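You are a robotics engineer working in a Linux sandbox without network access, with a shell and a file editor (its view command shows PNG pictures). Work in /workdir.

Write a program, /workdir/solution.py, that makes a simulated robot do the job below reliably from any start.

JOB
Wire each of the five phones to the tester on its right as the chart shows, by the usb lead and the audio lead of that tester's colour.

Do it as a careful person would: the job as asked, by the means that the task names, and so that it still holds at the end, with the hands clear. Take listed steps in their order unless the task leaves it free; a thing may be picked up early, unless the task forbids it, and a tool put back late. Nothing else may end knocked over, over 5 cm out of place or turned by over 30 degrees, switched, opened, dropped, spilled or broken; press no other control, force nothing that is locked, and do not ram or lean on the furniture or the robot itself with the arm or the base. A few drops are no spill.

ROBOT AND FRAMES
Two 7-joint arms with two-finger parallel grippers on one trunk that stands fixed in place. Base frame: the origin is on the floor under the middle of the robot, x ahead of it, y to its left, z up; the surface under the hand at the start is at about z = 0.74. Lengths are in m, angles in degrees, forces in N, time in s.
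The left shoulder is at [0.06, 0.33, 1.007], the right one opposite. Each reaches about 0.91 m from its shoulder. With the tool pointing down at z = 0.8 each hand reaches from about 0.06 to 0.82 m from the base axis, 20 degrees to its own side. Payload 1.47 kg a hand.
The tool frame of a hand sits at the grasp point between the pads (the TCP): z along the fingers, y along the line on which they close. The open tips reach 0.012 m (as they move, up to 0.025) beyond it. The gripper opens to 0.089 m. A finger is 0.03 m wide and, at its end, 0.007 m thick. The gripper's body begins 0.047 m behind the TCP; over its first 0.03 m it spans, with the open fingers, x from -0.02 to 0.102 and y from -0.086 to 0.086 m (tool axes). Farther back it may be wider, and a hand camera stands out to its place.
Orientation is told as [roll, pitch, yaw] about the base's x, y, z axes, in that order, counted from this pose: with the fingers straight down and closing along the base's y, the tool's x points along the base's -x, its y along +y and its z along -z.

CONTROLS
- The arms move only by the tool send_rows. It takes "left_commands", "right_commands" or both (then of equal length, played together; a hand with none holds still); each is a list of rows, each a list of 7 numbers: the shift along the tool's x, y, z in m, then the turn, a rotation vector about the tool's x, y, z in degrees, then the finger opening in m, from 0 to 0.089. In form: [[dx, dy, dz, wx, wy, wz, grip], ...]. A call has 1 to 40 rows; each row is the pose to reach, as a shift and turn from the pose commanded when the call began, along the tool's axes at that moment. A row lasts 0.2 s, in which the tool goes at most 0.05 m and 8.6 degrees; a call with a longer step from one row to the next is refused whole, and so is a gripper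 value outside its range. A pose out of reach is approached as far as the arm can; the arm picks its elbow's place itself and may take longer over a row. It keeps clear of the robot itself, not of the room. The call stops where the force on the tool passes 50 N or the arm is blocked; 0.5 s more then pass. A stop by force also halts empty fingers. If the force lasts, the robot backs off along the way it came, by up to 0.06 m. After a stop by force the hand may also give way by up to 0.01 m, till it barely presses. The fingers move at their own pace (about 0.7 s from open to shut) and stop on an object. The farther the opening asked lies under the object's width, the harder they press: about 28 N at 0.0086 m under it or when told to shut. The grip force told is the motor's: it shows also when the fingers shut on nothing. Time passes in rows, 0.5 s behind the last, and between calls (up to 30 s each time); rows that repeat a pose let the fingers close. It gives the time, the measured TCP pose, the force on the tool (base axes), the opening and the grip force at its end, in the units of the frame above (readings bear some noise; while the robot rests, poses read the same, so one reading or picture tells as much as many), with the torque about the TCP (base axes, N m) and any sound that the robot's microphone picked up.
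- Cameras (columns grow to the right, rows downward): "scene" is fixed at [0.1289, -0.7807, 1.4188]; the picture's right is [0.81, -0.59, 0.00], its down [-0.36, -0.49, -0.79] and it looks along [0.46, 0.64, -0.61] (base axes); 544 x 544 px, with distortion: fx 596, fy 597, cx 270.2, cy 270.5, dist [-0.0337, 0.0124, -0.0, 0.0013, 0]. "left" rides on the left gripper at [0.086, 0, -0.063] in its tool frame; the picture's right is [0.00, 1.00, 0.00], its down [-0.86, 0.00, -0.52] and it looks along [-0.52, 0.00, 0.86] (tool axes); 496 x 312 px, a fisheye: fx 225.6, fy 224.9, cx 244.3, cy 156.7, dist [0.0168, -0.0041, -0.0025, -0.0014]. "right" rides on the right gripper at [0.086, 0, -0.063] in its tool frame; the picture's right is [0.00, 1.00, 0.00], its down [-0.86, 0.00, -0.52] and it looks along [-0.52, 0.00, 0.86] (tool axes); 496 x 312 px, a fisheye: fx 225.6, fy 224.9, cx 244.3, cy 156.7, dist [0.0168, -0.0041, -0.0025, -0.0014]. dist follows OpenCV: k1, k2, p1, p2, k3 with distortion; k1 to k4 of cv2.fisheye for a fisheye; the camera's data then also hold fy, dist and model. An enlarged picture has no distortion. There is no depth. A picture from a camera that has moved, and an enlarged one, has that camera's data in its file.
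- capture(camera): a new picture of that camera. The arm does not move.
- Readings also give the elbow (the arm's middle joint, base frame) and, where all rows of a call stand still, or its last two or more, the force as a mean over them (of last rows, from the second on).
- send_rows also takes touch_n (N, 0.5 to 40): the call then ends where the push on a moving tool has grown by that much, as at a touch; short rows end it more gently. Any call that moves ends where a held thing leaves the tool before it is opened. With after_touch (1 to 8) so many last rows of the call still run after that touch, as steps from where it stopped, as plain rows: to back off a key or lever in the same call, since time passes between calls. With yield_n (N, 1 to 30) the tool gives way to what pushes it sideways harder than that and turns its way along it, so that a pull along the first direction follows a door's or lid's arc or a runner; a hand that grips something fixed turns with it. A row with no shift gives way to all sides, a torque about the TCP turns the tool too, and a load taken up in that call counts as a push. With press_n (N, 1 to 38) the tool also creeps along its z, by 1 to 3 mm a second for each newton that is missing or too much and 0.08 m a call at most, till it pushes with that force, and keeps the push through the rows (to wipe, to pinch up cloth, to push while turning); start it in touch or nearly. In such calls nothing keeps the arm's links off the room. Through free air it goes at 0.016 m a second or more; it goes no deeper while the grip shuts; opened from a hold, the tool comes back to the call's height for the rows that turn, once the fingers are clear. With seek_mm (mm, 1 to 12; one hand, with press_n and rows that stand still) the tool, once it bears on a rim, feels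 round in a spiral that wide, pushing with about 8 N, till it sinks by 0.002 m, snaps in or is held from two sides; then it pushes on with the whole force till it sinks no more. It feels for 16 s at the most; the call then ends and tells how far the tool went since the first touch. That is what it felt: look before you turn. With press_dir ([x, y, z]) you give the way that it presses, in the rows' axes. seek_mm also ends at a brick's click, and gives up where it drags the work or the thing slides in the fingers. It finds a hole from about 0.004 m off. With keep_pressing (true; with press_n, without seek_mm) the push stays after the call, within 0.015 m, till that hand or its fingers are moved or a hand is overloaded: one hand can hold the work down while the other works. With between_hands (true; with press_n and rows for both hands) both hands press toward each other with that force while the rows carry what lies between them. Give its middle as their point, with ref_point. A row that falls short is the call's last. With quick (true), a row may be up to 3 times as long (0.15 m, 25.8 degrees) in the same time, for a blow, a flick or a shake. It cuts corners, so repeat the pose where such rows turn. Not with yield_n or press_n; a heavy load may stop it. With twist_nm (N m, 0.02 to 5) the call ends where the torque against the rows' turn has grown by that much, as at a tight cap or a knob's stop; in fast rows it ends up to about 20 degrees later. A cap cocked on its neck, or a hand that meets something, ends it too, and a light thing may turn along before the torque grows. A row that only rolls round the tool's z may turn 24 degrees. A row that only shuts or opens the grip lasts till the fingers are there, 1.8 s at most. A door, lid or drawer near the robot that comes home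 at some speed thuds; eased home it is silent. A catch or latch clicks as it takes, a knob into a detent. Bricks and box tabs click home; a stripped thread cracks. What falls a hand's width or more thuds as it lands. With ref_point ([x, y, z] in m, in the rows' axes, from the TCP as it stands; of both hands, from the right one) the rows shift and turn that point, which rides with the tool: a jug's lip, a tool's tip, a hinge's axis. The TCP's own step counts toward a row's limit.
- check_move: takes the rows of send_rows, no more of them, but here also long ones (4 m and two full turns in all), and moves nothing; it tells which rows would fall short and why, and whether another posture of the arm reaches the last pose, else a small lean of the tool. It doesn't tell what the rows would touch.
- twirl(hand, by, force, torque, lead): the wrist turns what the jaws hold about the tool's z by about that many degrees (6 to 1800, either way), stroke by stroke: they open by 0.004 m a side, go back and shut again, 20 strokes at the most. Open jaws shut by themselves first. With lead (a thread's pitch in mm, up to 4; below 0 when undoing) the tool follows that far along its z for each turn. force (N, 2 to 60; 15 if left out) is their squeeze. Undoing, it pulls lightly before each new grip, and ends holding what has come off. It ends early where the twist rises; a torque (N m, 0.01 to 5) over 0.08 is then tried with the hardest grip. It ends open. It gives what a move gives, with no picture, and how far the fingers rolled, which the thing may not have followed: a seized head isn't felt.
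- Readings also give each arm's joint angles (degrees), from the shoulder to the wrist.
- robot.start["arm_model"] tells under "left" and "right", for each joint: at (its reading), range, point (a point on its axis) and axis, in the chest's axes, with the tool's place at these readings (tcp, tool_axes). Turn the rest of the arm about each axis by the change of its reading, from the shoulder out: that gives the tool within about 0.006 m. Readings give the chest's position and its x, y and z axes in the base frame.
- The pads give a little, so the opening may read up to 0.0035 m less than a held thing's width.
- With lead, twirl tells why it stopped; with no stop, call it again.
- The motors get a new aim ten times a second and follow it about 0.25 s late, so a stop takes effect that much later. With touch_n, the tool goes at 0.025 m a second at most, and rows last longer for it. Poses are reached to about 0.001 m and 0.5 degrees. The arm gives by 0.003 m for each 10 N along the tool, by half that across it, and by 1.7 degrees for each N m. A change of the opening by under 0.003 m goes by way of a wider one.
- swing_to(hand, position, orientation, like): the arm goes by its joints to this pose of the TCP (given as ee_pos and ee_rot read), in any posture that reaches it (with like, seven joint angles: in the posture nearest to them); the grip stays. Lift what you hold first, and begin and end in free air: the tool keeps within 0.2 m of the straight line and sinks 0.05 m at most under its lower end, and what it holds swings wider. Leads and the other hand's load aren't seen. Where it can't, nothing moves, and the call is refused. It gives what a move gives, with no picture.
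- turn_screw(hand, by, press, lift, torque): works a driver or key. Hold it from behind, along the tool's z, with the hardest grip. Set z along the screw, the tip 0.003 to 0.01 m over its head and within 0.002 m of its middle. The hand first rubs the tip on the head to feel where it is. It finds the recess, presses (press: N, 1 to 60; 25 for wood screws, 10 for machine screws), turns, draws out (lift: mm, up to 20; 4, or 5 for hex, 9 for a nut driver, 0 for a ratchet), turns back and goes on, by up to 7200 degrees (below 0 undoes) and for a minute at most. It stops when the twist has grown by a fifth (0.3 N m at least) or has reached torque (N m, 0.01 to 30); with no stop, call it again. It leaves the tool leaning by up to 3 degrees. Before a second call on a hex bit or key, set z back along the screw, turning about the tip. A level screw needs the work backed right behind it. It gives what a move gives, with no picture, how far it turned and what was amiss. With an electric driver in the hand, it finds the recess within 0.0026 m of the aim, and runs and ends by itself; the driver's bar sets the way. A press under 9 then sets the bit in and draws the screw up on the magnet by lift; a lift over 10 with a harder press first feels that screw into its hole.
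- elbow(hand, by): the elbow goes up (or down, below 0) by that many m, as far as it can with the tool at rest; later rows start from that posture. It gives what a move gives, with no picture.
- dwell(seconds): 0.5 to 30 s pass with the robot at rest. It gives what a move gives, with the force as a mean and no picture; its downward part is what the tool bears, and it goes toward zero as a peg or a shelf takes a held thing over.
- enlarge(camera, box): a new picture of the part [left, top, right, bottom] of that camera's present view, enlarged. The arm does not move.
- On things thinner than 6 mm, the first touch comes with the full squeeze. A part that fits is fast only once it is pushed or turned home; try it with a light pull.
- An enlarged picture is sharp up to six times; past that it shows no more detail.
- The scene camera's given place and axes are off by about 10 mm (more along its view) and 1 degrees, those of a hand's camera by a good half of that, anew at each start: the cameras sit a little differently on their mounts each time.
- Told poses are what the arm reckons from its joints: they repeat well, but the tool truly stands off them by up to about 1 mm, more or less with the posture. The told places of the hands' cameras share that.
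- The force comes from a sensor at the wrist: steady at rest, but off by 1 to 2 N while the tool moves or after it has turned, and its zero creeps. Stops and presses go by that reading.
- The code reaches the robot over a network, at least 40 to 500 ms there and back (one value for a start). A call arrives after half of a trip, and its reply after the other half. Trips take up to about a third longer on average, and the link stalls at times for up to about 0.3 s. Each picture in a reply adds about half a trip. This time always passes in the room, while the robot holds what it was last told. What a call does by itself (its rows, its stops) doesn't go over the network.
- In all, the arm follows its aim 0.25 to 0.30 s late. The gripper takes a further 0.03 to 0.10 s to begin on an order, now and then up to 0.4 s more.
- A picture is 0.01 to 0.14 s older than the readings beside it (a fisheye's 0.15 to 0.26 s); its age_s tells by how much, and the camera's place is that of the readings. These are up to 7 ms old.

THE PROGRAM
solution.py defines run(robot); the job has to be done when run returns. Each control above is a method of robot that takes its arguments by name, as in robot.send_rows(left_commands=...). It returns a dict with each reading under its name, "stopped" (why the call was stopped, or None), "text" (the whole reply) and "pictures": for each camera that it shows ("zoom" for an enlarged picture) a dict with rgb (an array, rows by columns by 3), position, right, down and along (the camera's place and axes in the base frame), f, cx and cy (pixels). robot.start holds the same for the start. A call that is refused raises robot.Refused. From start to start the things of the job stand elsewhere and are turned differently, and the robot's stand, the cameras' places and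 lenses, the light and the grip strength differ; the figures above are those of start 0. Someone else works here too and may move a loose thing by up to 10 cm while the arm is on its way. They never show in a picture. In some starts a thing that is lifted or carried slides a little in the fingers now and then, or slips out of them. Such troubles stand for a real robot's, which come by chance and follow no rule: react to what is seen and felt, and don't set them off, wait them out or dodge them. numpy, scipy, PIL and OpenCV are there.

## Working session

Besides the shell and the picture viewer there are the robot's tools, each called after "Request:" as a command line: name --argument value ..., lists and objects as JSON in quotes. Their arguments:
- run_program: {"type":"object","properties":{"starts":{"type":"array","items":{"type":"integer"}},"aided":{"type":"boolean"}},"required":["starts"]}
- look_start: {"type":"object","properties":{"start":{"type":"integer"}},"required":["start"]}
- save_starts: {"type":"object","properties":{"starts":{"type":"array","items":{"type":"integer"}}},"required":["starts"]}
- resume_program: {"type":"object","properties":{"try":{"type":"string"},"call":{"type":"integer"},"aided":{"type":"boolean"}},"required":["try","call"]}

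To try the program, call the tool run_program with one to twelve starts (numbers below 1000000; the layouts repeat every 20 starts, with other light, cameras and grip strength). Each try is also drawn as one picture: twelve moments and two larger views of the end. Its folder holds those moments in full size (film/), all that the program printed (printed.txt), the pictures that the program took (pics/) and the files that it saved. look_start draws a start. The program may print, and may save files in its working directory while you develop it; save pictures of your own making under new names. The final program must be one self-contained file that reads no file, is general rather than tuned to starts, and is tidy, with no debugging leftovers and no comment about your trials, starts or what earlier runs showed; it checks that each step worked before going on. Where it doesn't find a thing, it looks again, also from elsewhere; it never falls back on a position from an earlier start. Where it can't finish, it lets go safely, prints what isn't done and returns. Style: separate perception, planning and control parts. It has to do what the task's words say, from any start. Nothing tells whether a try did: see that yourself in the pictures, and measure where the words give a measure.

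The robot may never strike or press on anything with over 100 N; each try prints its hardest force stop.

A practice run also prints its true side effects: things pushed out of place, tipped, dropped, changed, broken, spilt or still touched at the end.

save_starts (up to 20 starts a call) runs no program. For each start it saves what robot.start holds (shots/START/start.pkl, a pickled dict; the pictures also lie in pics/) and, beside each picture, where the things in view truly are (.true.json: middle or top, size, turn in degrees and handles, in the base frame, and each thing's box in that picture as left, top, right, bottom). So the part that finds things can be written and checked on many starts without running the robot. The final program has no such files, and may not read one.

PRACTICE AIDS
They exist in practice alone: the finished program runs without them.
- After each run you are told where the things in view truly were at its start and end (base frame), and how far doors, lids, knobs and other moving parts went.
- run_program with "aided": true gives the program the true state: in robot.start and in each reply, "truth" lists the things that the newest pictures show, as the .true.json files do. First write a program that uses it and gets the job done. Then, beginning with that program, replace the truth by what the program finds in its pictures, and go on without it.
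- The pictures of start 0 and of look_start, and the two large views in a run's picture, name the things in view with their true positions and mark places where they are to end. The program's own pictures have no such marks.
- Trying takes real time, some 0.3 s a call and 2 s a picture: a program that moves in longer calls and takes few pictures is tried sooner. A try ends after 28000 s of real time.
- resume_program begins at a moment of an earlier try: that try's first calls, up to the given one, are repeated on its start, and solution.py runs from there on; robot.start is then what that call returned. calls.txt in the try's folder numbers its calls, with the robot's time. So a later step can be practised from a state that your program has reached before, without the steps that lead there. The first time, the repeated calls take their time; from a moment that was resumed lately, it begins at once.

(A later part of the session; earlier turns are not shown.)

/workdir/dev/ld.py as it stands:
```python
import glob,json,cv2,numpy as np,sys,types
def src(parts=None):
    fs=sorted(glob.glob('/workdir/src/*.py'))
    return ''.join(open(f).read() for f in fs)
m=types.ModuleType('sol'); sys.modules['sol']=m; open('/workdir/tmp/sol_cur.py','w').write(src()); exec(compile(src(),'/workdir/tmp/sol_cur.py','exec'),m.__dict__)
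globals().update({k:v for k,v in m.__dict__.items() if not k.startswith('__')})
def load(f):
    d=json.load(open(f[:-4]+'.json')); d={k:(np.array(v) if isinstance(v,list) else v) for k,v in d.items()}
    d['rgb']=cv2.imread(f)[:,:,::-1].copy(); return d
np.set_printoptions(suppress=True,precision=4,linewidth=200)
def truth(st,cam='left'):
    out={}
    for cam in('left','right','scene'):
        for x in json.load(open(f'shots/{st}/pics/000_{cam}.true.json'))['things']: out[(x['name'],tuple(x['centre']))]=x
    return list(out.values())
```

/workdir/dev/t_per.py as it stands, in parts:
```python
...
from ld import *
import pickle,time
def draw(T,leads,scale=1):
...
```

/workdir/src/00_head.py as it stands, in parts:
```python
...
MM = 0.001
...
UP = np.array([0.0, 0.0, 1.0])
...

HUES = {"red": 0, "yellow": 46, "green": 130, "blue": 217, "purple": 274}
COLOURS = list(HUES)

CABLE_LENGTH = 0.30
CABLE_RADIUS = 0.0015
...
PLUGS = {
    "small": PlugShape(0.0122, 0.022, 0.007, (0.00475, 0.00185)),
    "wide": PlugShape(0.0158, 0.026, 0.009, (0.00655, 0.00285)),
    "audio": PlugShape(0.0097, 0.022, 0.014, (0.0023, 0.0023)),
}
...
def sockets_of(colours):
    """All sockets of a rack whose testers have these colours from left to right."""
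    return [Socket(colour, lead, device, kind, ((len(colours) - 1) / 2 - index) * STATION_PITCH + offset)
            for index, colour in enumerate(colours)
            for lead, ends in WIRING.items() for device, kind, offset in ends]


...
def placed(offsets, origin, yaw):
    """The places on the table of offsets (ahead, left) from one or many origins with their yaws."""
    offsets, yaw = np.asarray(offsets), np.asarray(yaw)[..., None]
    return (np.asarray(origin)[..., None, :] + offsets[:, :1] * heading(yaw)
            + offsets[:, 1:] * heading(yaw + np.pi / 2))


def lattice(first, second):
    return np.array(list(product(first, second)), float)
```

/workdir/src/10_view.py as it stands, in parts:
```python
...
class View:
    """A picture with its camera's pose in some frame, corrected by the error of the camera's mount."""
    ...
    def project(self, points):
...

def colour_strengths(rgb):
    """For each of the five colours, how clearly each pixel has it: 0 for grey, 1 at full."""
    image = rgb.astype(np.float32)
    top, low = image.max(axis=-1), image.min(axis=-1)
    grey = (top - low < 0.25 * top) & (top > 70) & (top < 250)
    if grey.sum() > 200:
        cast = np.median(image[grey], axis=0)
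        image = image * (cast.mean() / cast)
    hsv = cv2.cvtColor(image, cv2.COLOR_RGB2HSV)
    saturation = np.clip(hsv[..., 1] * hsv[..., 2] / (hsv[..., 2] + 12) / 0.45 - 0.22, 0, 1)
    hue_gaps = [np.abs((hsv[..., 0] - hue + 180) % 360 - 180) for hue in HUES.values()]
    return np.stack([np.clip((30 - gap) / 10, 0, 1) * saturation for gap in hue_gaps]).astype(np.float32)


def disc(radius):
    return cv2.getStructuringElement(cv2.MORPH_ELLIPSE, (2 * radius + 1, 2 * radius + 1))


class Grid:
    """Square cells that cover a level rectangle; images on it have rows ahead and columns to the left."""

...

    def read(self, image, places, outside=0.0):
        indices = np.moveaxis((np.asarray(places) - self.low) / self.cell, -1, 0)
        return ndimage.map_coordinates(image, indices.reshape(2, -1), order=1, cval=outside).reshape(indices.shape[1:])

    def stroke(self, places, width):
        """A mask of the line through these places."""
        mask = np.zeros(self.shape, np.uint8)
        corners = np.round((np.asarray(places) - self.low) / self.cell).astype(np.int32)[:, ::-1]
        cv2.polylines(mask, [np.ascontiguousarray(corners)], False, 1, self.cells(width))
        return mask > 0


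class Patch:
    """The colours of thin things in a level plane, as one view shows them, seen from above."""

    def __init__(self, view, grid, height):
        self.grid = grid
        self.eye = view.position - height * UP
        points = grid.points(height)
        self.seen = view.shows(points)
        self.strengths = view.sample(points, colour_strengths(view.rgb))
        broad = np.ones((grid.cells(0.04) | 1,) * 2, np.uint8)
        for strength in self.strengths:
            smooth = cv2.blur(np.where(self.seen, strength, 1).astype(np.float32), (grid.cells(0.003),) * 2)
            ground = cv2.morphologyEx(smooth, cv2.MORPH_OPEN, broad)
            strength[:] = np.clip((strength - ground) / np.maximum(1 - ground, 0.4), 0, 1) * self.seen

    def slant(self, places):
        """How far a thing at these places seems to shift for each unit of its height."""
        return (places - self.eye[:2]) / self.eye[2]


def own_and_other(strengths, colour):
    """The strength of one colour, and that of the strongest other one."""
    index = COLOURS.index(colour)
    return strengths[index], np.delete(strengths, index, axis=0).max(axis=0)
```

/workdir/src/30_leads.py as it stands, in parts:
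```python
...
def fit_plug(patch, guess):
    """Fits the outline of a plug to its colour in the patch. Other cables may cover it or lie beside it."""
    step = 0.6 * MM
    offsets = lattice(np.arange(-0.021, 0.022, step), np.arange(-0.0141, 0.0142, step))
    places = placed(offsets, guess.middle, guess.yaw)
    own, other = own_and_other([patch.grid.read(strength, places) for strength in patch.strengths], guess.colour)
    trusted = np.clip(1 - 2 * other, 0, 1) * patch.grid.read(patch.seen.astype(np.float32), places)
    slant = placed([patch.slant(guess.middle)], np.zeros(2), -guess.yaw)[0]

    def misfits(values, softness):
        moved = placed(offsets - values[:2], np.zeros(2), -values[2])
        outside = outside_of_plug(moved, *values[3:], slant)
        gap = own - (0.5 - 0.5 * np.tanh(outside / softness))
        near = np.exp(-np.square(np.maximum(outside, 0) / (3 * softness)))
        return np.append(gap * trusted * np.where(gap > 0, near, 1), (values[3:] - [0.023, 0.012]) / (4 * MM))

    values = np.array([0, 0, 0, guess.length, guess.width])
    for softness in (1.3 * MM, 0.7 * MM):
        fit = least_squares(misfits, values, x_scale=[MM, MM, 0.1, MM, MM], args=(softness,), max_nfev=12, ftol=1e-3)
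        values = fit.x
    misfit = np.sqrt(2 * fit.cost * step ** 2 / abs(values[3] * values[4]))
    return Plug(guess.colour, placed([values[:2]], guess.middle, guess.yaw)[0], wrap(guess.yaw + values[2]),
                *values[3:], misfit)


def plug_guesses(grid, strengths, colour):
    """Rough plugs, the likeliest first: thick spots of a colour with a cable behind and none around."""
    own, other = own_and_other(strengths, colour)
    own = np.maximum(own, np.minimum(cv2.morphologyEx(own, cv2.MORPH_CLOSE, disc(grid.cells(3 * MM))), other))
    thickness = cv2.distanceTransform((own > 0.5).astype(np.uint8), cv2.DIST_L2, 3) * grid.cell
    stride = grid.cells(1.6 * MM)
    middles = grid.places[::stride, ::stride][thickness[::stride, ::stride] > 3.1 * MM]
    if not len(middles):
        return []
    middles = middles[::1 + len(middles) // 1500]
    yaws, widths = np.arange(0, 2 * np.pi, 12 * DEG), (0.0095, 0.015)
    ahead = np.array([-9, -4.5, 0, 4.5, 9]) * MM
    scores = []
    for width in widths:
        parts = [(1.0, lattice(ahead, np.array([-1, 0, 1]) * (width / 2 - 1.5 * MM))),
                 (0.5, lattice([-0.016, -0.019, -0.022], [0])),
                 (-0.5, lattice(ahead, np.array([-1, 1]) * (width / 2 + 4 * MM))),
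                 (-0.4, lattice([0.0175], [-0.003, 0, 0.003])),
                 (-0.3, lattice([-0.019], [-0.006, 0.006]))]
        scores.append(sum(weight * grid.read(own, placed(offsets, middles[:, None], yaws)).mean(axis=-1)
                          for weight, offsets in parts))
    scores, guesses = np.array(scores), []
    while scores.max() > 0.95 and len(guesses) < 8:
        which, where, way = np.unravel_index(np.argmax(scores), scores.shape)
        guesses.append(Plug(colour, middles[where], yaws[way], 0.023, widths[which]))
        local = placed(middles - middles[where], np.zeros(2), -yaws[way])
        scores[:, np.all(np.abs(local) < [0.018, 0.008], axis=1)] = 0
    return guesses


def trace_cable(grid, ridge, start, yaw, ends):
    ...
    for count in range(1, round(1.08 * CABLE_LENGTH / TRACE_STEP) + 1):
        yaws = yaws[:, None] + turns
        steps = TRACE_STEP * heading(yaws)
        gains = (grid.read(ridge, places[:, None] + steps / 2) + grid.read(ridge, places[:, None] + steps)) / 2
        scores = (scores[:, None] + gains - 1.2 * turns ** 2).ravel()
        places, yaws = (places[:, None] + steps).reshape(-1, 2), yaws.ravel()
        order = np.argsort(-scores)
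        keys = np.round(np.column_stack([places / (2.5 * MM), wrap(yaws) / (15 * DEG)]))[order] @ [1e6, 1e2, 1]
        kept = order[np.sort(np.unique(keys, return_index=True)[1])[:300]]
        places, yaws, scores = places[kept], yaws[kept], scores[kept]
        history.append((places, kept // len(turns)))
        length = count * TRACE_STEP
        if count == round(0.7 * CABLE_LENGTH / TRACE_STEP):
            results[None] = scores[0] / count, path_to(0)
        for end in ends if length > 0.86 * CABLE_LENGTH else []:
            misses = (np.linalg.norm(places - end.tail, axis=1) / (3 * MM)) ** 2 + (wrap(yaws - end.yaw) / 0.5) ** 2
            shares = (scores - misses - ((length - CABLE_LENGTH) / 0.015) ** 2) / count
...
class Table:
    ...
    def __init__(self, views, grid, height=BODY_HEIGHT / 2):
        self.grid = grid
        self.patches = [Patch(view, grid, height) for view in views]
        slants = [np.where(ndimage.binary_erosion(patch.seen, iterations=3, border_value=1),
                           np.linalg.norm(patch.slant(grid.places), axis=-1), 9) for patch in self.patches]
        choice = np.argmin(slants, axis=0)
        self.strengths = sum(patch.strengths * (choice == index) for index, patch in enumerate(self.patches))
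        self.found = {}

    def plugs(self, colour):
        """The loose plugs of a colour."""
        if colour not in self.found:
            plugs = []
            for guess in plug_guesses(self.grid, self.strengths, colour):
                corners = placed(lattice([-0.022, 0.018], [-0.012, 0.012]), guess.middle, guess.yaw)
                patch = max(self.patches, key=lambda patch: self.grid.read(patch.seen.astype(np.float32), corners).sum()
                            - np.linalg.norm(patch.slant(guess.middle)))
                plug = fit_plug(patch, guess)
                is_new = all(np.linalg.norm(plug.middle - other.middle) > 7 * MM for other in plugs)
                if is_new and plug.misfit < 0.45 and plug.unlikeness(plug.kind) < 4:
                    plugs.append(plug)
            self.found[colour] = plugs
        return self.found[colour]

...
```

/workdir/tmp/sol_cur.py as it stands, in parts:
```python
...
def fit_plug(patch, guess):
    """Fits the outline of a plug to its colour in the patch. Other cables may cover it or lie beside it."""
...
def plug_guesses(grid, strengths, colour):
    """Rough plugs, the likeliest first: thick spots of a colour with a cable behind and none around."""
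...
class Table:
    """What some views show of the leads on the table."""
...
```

View /workdir/tmp/a.png

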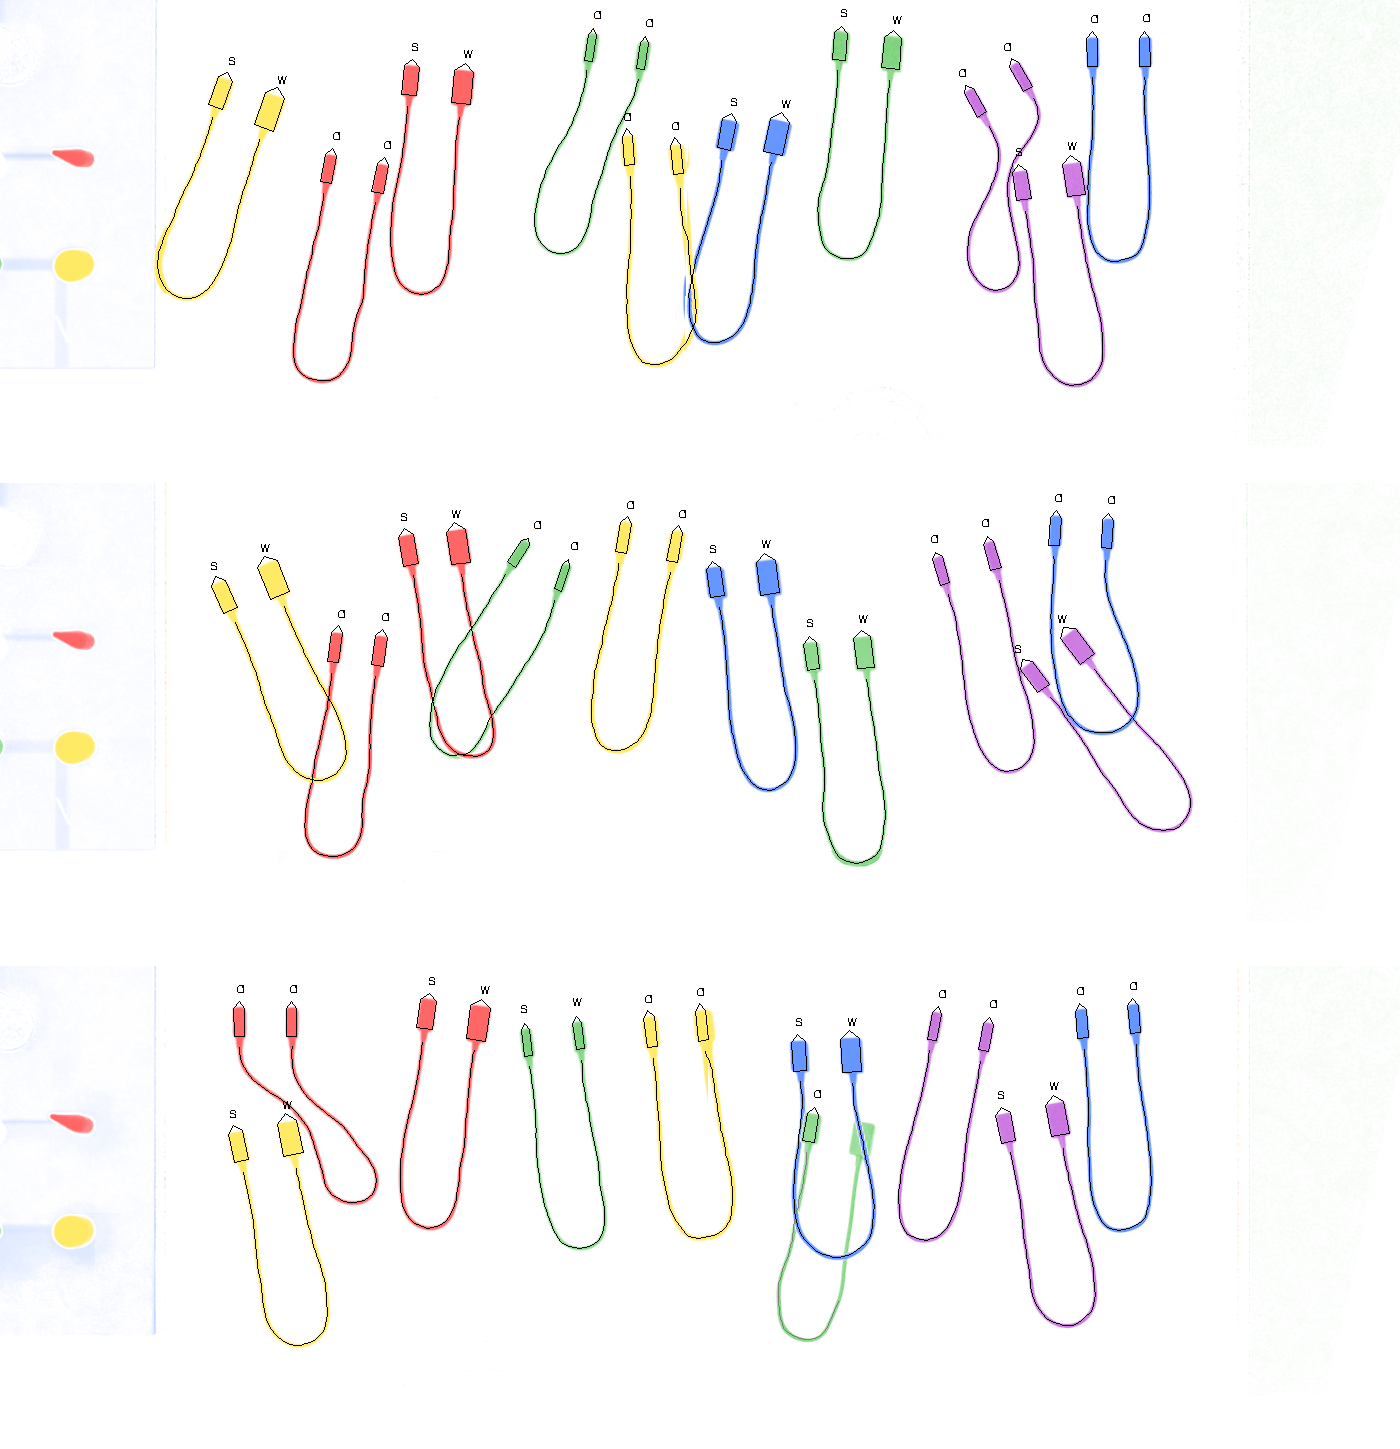

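```bash
cd /workdir && cat > dev/t.py <<'E'
import sys; sys.path.insert(0,'dev')
from ld import *
for st in range(0,20,2):
  for cam in ('left','right'):
    rgb=load(f'shots/{st}/pics/000_{cam}.png')['rgb'].astype(np.float32)
    top, low = rgb.max(axis=-1), rgb.min(axis=-1)
    grey = (top - low < 0.25 * top) & (top > 70) & (top < 250); cast=np.median(rgb[grey],axis=0)
    hsv=cv2.cvtColor(rgb*(cast.mean()/cast),cv2.COLOR_RGB2HSV); o=[]
    for c,h in HUES.items():
        m=(np.abs((hsv[...,0]-h+180)%360-180)<20)&(hsv[...,1]>0.42)&(hsv[...,2]>50); m=ndimage.binary_erosion(m,iterations=2)
        o.append('%4.0f %.2f %3.0f'%(np.median((hsv[...,0][m]+30)%360-30),np.median(hsv[...,1][m]),np.median(hsv[...,2][m])) if m.sum()>5 else '     --      ')
    print(st,cam[0],cast,' | '.join(o))
E
python3 dev/t.py
```

```text
0 l [186. 178. 171.]    3 0.68 167 |   48 0.75 203 |  128 0.52 118 |  220 0.64 144 |  268 0.51 127
0 r [159. 159. 153.]    4 0.68 157 |   47 0.75 193 |  130 0.52 111 |  221 0.68 142 |  268 0.55 138
2 l [172. 179. 175.]    3 0.67 174 |   48 0.74 206 |  130 0.52  96 |  220 0.63 134 |  267 0.50 120
2 r [164. 163. 161.]    6 0.69 154 |   47 0.75 197 |  128 0.52 112 |  220 0.66 150 |  269 0.54 132
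4 l [167. 162. 159.]    3 0.69 157 |   48 0.77 193 |  128 0.51 104 |  220 0.64 131 |  268 0.50 122
4 r [152. 148. 139.]    6 0.70 162 |   47 0.75 192 |  130 0.53 115 |  221 0.68 155 |  268 0.56 145
6 l [196. 198. 197.]    2 0.67 191 |   48 0.74 225 |  130 0.52 126 |  221 0.65 160 |  267 0.52 140
6 r [173. 170. 164.]    6 0.69 166 |   47 0.72 213 |  129 0.52 130 |  221 0.66 160 |  269 0.55 157
8 l [158. 165. 164.]    2 0.68 148 |   48 0.76 174 |  131 0.53  86 |  220 0.65 127 |  266 0.51 119
8 r [180. 187. 189.]    3 0.67 173 |   48 0.75 213 |  130 0.53 130 |  220 0.66 168 |  267 0.53 163
10 l [180. 182. 176.]    4 0.70 186 |   47 0.77 223 |  126 0.50 133 |  220 0.64 147 |  272 0.52 125
10 r [159. 156. 145.]    5 0.70 146 |   47 0.77 184 |  128 0.53 117 |  220 0.68 149 |  269 0.54 139
12 l [199. 191. 183.]    4 0.68 186 |   49 0.75 227 |  127 0.51 135 |  220 0.62 152 |  271 0.49 125
12 r [170. 174. 170.]    6 0.68 161 |   48 0.72 200 |  130 0.50 130 |  220 0.65 157 |  268 0.53 136
14 l [206. 202. 193.]    3 0.68 194 |   48 0.75 230 |  127 0.50 113 |  220 0.63 163 |  269 0.50 140
14 r [174. 170. 159.]    4 0.67 168 |   47 0.71 208 |  126 0.49 127 |  221 0.64 161 |  271 0.52 146
16 l [163. 165. 162.]    2 0.69 163 |   48 0.76 189 |  130 0.53 112 |  220 0.65 146 |  267 0.59 139
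16 r [166. 163. 147.]    4 0.69 176 |   44 0.75 205 |  130 0.50 123 |  223 0.68 178 |  269 0.57 165
18 l [179. 171. 165.]    3 0.69 163 |   48 0.78 195 |  128 0.51 116 |  220 0.64 126 |  269 0.51 121
18 r [155. 142. 133.]    6 0.68 136 |   48 0.74 168 |  128 0.52 106 |  221 0.66 134 |  268 0.55 133
```

```bash
cd /workdir && python3 - <<'E'
s=open('src/00_head.py').read()
s=s.replace('''HUES = {"red": 0, "yellow": 46, "green": 130, "blue": 217, "purple": 274}
COLOURS = list(HUES)
''','''PAINTS = {"red": (3, 0.68), "yellow": (48, 0.75), "green": (129, 0.52), "blue": (220, 0.66), "purple": (270, 0.54)}
COLOURS = list(PAINTS)      # each paint is told by its hue in degrees and its saturation
''').replace("CABLE_LENGTH = 0.30","CABLE_LENGTH = 0.32")
open('src/00_head.py','w').write(s)

s=open('src/10_view.py').read()
a=s.index('def colour_strengths'); b=s.index('def disc')
s=s[:a]+'''def colour_strengths(rgb):
    """For each of the five colours, the share of each pixel that it covers."""
    image = rgb.astype(np.float32)
    some = image[::4, ::4].reshape(-1, 3)
    top = some.max(axis=1)
    grey = some[(np.ptp(some, axis=1) < 0.25 * top) & (top > 70) & (top < 250)]
    if len(grey) > 50:
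        cast = np.median(grey, axis=0)
        image *= cast.mean() / cast
    hue, saturation, value = cv2.split(cv2.cvtColor(image, cv2.COLOR_RGB2HSV))
    strengths = []
    for own_hue, own_saturation in PAINTS.values():
        gap = np.abs(hue - own_hue)
        chroma = np.clip((27 - np.minimum(gap, 360 - gap)) / 10, 0, 1) * saturation * value
        vivid = np.clip((chroma / (value + 10) / own_saturation - 0.2) / 0.62, 0, 1)
        strengths.append(np.maximum(cv2.dilate(vivid, disc(2)) * chroma / (cv2.dilate(chroma, disc(2)) + 1), vivid ** 2))
    return np.stack(strengths)


'''+s[b:]
a=s.index('    def read(self'); b=s.index('    def stroke')
s=s[:a]+'''    def read(self, image, places):
        """The image's values at places on the table, 0 outside of it."""
        indices = ((np.asarray(places) - self.low) / self.cell).astype(np.float32)
        listed = indices.reshape(-1, 2)[:, ::-1]
        block = np.resize(listed, (len(listed) // 512 + 1, 512, 2))
        values = cv2.remap(image.astype(np.float32, copy=False), block, None, cv2.INTER_LINEAR)
        return values.ravel()[:len(listed)].reshape(indices.shape[:-1])

'''+s[b:]
a=s.index('class Patch'); b=s.index('    def slant')
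s=s[:a]+'''class Patch:
    """The colours of thin things in a level plane, as one enlarged view shows them, seen from above."""

    def __init__(self, view, grid, height):
        self.grid = grid
        self.eye = view.position - height * UP
        cells = lattice([0, 100], [0, 100]) + np.array(grid.shape) // 2
        pixels = view.project(np.column_stack([grid.low + cells * grid.cell, np.full(4, height)]))
        mapping = cv2.getPerspectiveTransform(np.float32(pixels), np.float32(cells[:, ::-1]))
        self.seen, *strengths = (cv2.warpPerspective(image, mapping, grid.shape[::-1]) for image in
                                 [np.ones(view.rgb.shape[:2], np.float32), *colour_strengths(view.rgb)])
        self.strengths = np.stack([self.without_ground(strength) for strength in strengths])

    def without_ground(self, strength):
        """Takes away what belongs to broad coloured areas, such as mats."""
        size = tuple(count // self.grid.cells(0.004) for count in self.grid.shape[::-1])
        coarse, seen = (cv2.resize(image, size, interpolation=cv2.INTER_AREA) for image in (strength, self.seen))
        lowest = cv2.erode(np.where(seen > 0.99, coarse, 1), np.ones((9, 9), np.uint8))
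        ground = cv2.dilate(np.where(seen > 0.99, lowest, 0), np.ones((11, 11), np.uint8))
        ground = cv2.resize(np.minimum(ground, 0.6), self.grid.shape[::-1])
        return np.clip((strength - ground) / (1 - ground), 0, 1)

'''+s[b:]
open('src/10_view.py','w').write(s)

s=open('src/30_leads.py').read()
s=s.replace("patch.grid.read(patch.seen.astype(np.float32), places)","patch.grid.read(patch.seen, places)")
s=s.replace('''    own = np.maximum(own, np.minimum(cv2.morphologyEx(own, cv2.MORPH_CLOSE, disc(grid.cells(3 * MM))), other))
''','''    bridged = cv2.morphologyEx(own, cv2.MORPH_CLOSE, disc(grid.cells(3.5 * MM)))
    own = np.maximum(own, np.minimum(bridged, cv2.dilate(other, disc(grid.cells(1 * MM)))))
''')
s=s.replace('''    trusted = np.clip(1 - 2 * other, 0, 1)''','''    other = cv2.dilate(other.reshape(-1, len(across)), disc(1)).ravel()
    trusted = np.clip(1 - 2 * other, 0, 1)''')
s=s.replace('''    offsets = lattice(np.arange(-0.021, 0.022, step), np.arange(-0.0141, 0.0142, step))
''','''    across = np.arange(-0.0141, 0.0142, step)
    offsets = lattice(np.arange(-0.021, 0.022, step), across)
''')
a=s.index('        slants = [np.where'); b=s.index('        self.found = {}')
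s=s[:a]+'''        doubts = [np.where(cv2.erode(patch.seen, disc(3)) > 0.99, np.abs(grid.places[0, :, 1] - patch.eye[1]), 9)
                  for patch in self.patches]
        choice = np.argmin(doubts, axis=0)
        self.strengths = sum(patch.strengths * (choice == index) for index, patch in enumerate(self.patches))
'''+s[b:]
s=s.replace("self.grid.read(patch.seen.astype(np.float32), corners)","self.grid.read(patch.seen, corners)")
s=s.replace("[1])[:300]]","[1])[:200]]")
open('src/30_leads.py','w').write(s)
E
sed -i 's/t=time.time(); fit=calibrate.*$/fit=pickle.load(open(f"tmp\/fit{st}.pkl","rb")) if os.path.exists(f"tmp\/fit{st}.pkl") else calibrate(rack,[(s,p,S[4*i:4*i+4]) for s,i,p in D["cal"]],{s:0.74 for s in SIDES},0.0003); pickle.dump(fit,open(f"tmp\/fit{st}.pkl","wb"))/; s/import pickle,time/import pickle,time,os/' dev/t_per.py; python3 dev/t_per.py
```

```text
table 2.262676477432251
plugs 2.2438807487487793
leads 1.752915859222412
red usb True 81 ['22.9x11.9 m0.10', '26.3x15.1 m0.09'] 5
red audio True 81 ['22.8x8.7 m0.11', '22.6x9.3 m0.11'] 5
yellow usb True 80 ['23.5x11.3 m0.12', '26.6x15.2 m0.11'] 4
yellow audio True 82 ['22.9x7.9 m0.14', '22.8x7.9 m0.15'] 4
green usb True 81 ['22.7x11.4 m0.11', '25.9x15.1 m0.10'] 4
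green audio True 81 ['21.9x7.8 m0.15', '22.1x7.7 m0.15'] 4
blue usb True 81 ['23.7x11.6 m0.09', '26.7x15.5 m0.09'] 4
blue audio True 81 ['22.5x8.6 m0.11', '22.3x8.3 m0.11'] 4
purple usb True 79 ['23.4x12.4 m0.16', '26.6x15.4 m0.08'] 4
purple audio True 81 ['22.6x8.9 m0.11', '22.5x8.8 m0.11'] 4
table 1.5901224613189697
plugs 1.8096022605895996
leads 1.685373306274414
red usb True 81 ['23.3x12.1 m0.09', '26.4x15.2 m0.09'] 5
red audio True 81 ['23.1x9.1 m0.11', '23.1x9.6 m0.10'] 5
yellow usb True 80 ['23.5x11.9 m0.12', '26.6x15.9 m0.11'] 4
yellow audio True 81 ['22.7x8.2 m0.15', '22.8x8.2 m0.14'] 4
green usb True 81 ['22.8x11.2 m0.12', '25.9x14.9 m0.10'] 4
green audio True 82 ['21.6x8.8 m0.12', '22.3x7.0 m0.14'] 4
blue usb True 81 ['23.0x11.7 m0.10', '26.1x15.6 m0.10'] 4
blue audio True 81 ['22.4x8.9 m0.12', '22.6x8.3 m0.11'] 4
purple usb True 79 ['23.6x12.0 m0.16', '26.7x15.3 m0.08'] 4
purple audio True 82 ['22.2x8.8 m0.10', '22.5x9.2 m0.12'] 4
table 1.713425636291504
plugs 1.7155606746673584
leads 1.677779197692871
red usb True 81 ['23.0x12.4 m0.11', '26.2x15.6 m0.10'] 5
red audio True 82 ['22.4x8.1 m0.14', '22.1x8.3 m0.14'] 5
yellow usb True 80 ['23.3x11.6 m0.12', '26.4x15.5 m0.11'] 4
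yellow audio True 82 ['22.9x7.8 m0.15', '22.9x7.6 m0.15'] 4
green usb False 57 ['23.5x10.5 m0.11', None] 3
green audio True 81 ['22.3x7.7 m0.14', '22.4x7.5 m0.14'] 3
blue usb True 80 ['23.2x11.3 m0.10', '26.4x15.0 m0.10'] 4
blue audio True 81 ['22.3x8.8 m0.11', '22.5x8.5 m0.11'] 4
purple usb True 79 ['23.4x12.4 m0.08', '26.4x15.6 m0.08'] 4
purple audio True 82 ['22.6x8.2 m0.11', '22.4x8.6 m0.11'] 4
```

```bash
cd /workdir && cat > dev/t.py <<'E'
import sys; sys.path.insert(0,'dev')
from ld import *
import pickle,cProfile,pstats
R={k:[] for k in PLUGS}
pr=cProfile.Profile()
for st in (2,7,19):
    D=pickle.load(open(f'runs/009_start{st}/data.pkl','rb')); fit=pickle.load(open(f"tmp/fit{st}.pkl","rb")); S=sockets_of(COLOURS)
    pr.enable()
    T=Table([View(p,*fit[s]) for s,p in D['survey']],Grid((-0.39,-0.56),(-0.004,0.56),0.0008))
    leads=[L for c in COLOURS for L in T.leads(c,S)]
    pr.disable()
    for L in leads:
        for p,s in zip(L.plugs,L.sockets):
            if p:
                P=T.patches[0 if p.middle[1]>0 else 2]; sl=np.abs(placed([P.slant(p.middle)],np.zeros(2),-p.yaw)[0])
                R[s.kind].append([*sl,p.length*1e3+2*sl[0]*3.3,p.width*1e3+2*sl[1]*3.3])
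    if st==19:
        for g in plug_guesses(T.grid,T.strengths,'green'): print(g, fit_plug(T.patches[2],g))
for k,r in R.items():
    r=np.array(r); print(k,'L',np.polyfit(r[:,0],r[:,2],1),r[:,0].mean(),r[:,2].mean(),'W',np.polyfit(r[:,1],r[:,3],1),np.std(r[:,3]-np.polyval(np.polyfit(r[:,1],r[:,3],1),r[:,1])))
pstats.Stats(pr).sort_stats('tottime').print_stats(12)
E
python3 dev/t.py | cut -c1-330 | grep -v '^$'
```

```text
Plug(colour='green', middle=array([-0.1356, -0.0896]), yaw=np.float64(6.073745796940267), length=0.023, width=0.0095, misfit=0.0) Plug(colour='green', middle=array([-0.1341, -0.0894]), yaw=np.float64(-0.16032798152403238), length=np.float64(0.023546342739005518), width=np.float64(0.01048635664273813), misfit=np.float64(0.1123871
Plug(colour='green', middle=array([-0.0588,  0.0976]), yaw=np.float64(0.20943951023931956), length=0.023, width=0.0095, misfit=0.0) Plug(colour='green', middle=array([-0.06  ,  0.0947]), yaw=np.float64(0.1329579308024229), length=np.float64(0.021962458144140384), width=np.float64(0.0077955685201302185), misfit=np.float64(0.14244
Plug(colour='green', middle=array([-0.0652,  0.1392]), yaw=np.float64(0.20943951023931956), length=0.023, width=0.0095, misfit=0.0) Plug(colour='green', middle=array([-0.0652,  0.1392]), yaw=np.float64(0.2094395102393194), length=np.float64(0.023), width=np.float64(0.011999329091003019), misfit=np.float64(6.057765740269788e-06))
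small L [ 4.8942 23.6187] 0.21505141086703208 24.67123027454544 W [ 4.6259 12.2391] 0.3326903763622025
wide L [ 5.3122 26.6556] 0.221994958200586 27.834916719988684 W [ 6.1634 15.4509] 0.2703389675824275
audio L [ 5.0542 22.9786] 0.30323551295287116 24.511163064368205 W [4.144  9.0295] 0.3597677075143092
         1283273 function calls (1282284 primitive calls) in 17.177 seconds
   Ordered by: internal time
   List reduced from 351 to 12 due to restriction <12>
   ncalls  tottime  percall  cumtime  percall filename:lineno(function)
       62    1.581    0.025    5.593    0.090 /workdir/tmp/sol_cur.py:499(trace_cable)
     4914    1.264    0.000    1.581    0.000 /workdir/tmp/sol_cur.py:125(placed)
     4429    0.954    0.000    3.352    0.001 /workdir/tmp/sol_cur.py:452(misfits)
    10664    0.725    0.000    0.725    0.000 {method 'argsort' of 'numpy.ndarray' objects}
        3    0.619    0.206    0.619    0.206 {method 'argmin' of 'numpy.ndarray' objects}
     4429    0.607    0.000    1.033    0.000 /workdir/tmp/sol_cur.py:430(outside_of_plug)
    11484    0.569    0.000    1.860    0.000 /workdir/tmp/sol_cur.py:211(read)
    18786    0.526    0.000    0.946    0.000 /workdir/tmp/sol_cur.py:109(heading)
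       60    0.490    0.008    0.870    0.015 /workdir/tmp/sol_cur.py:240(without_ground)
       72    0.473    0.007    0.473    0.007 {warpPerspective}
```

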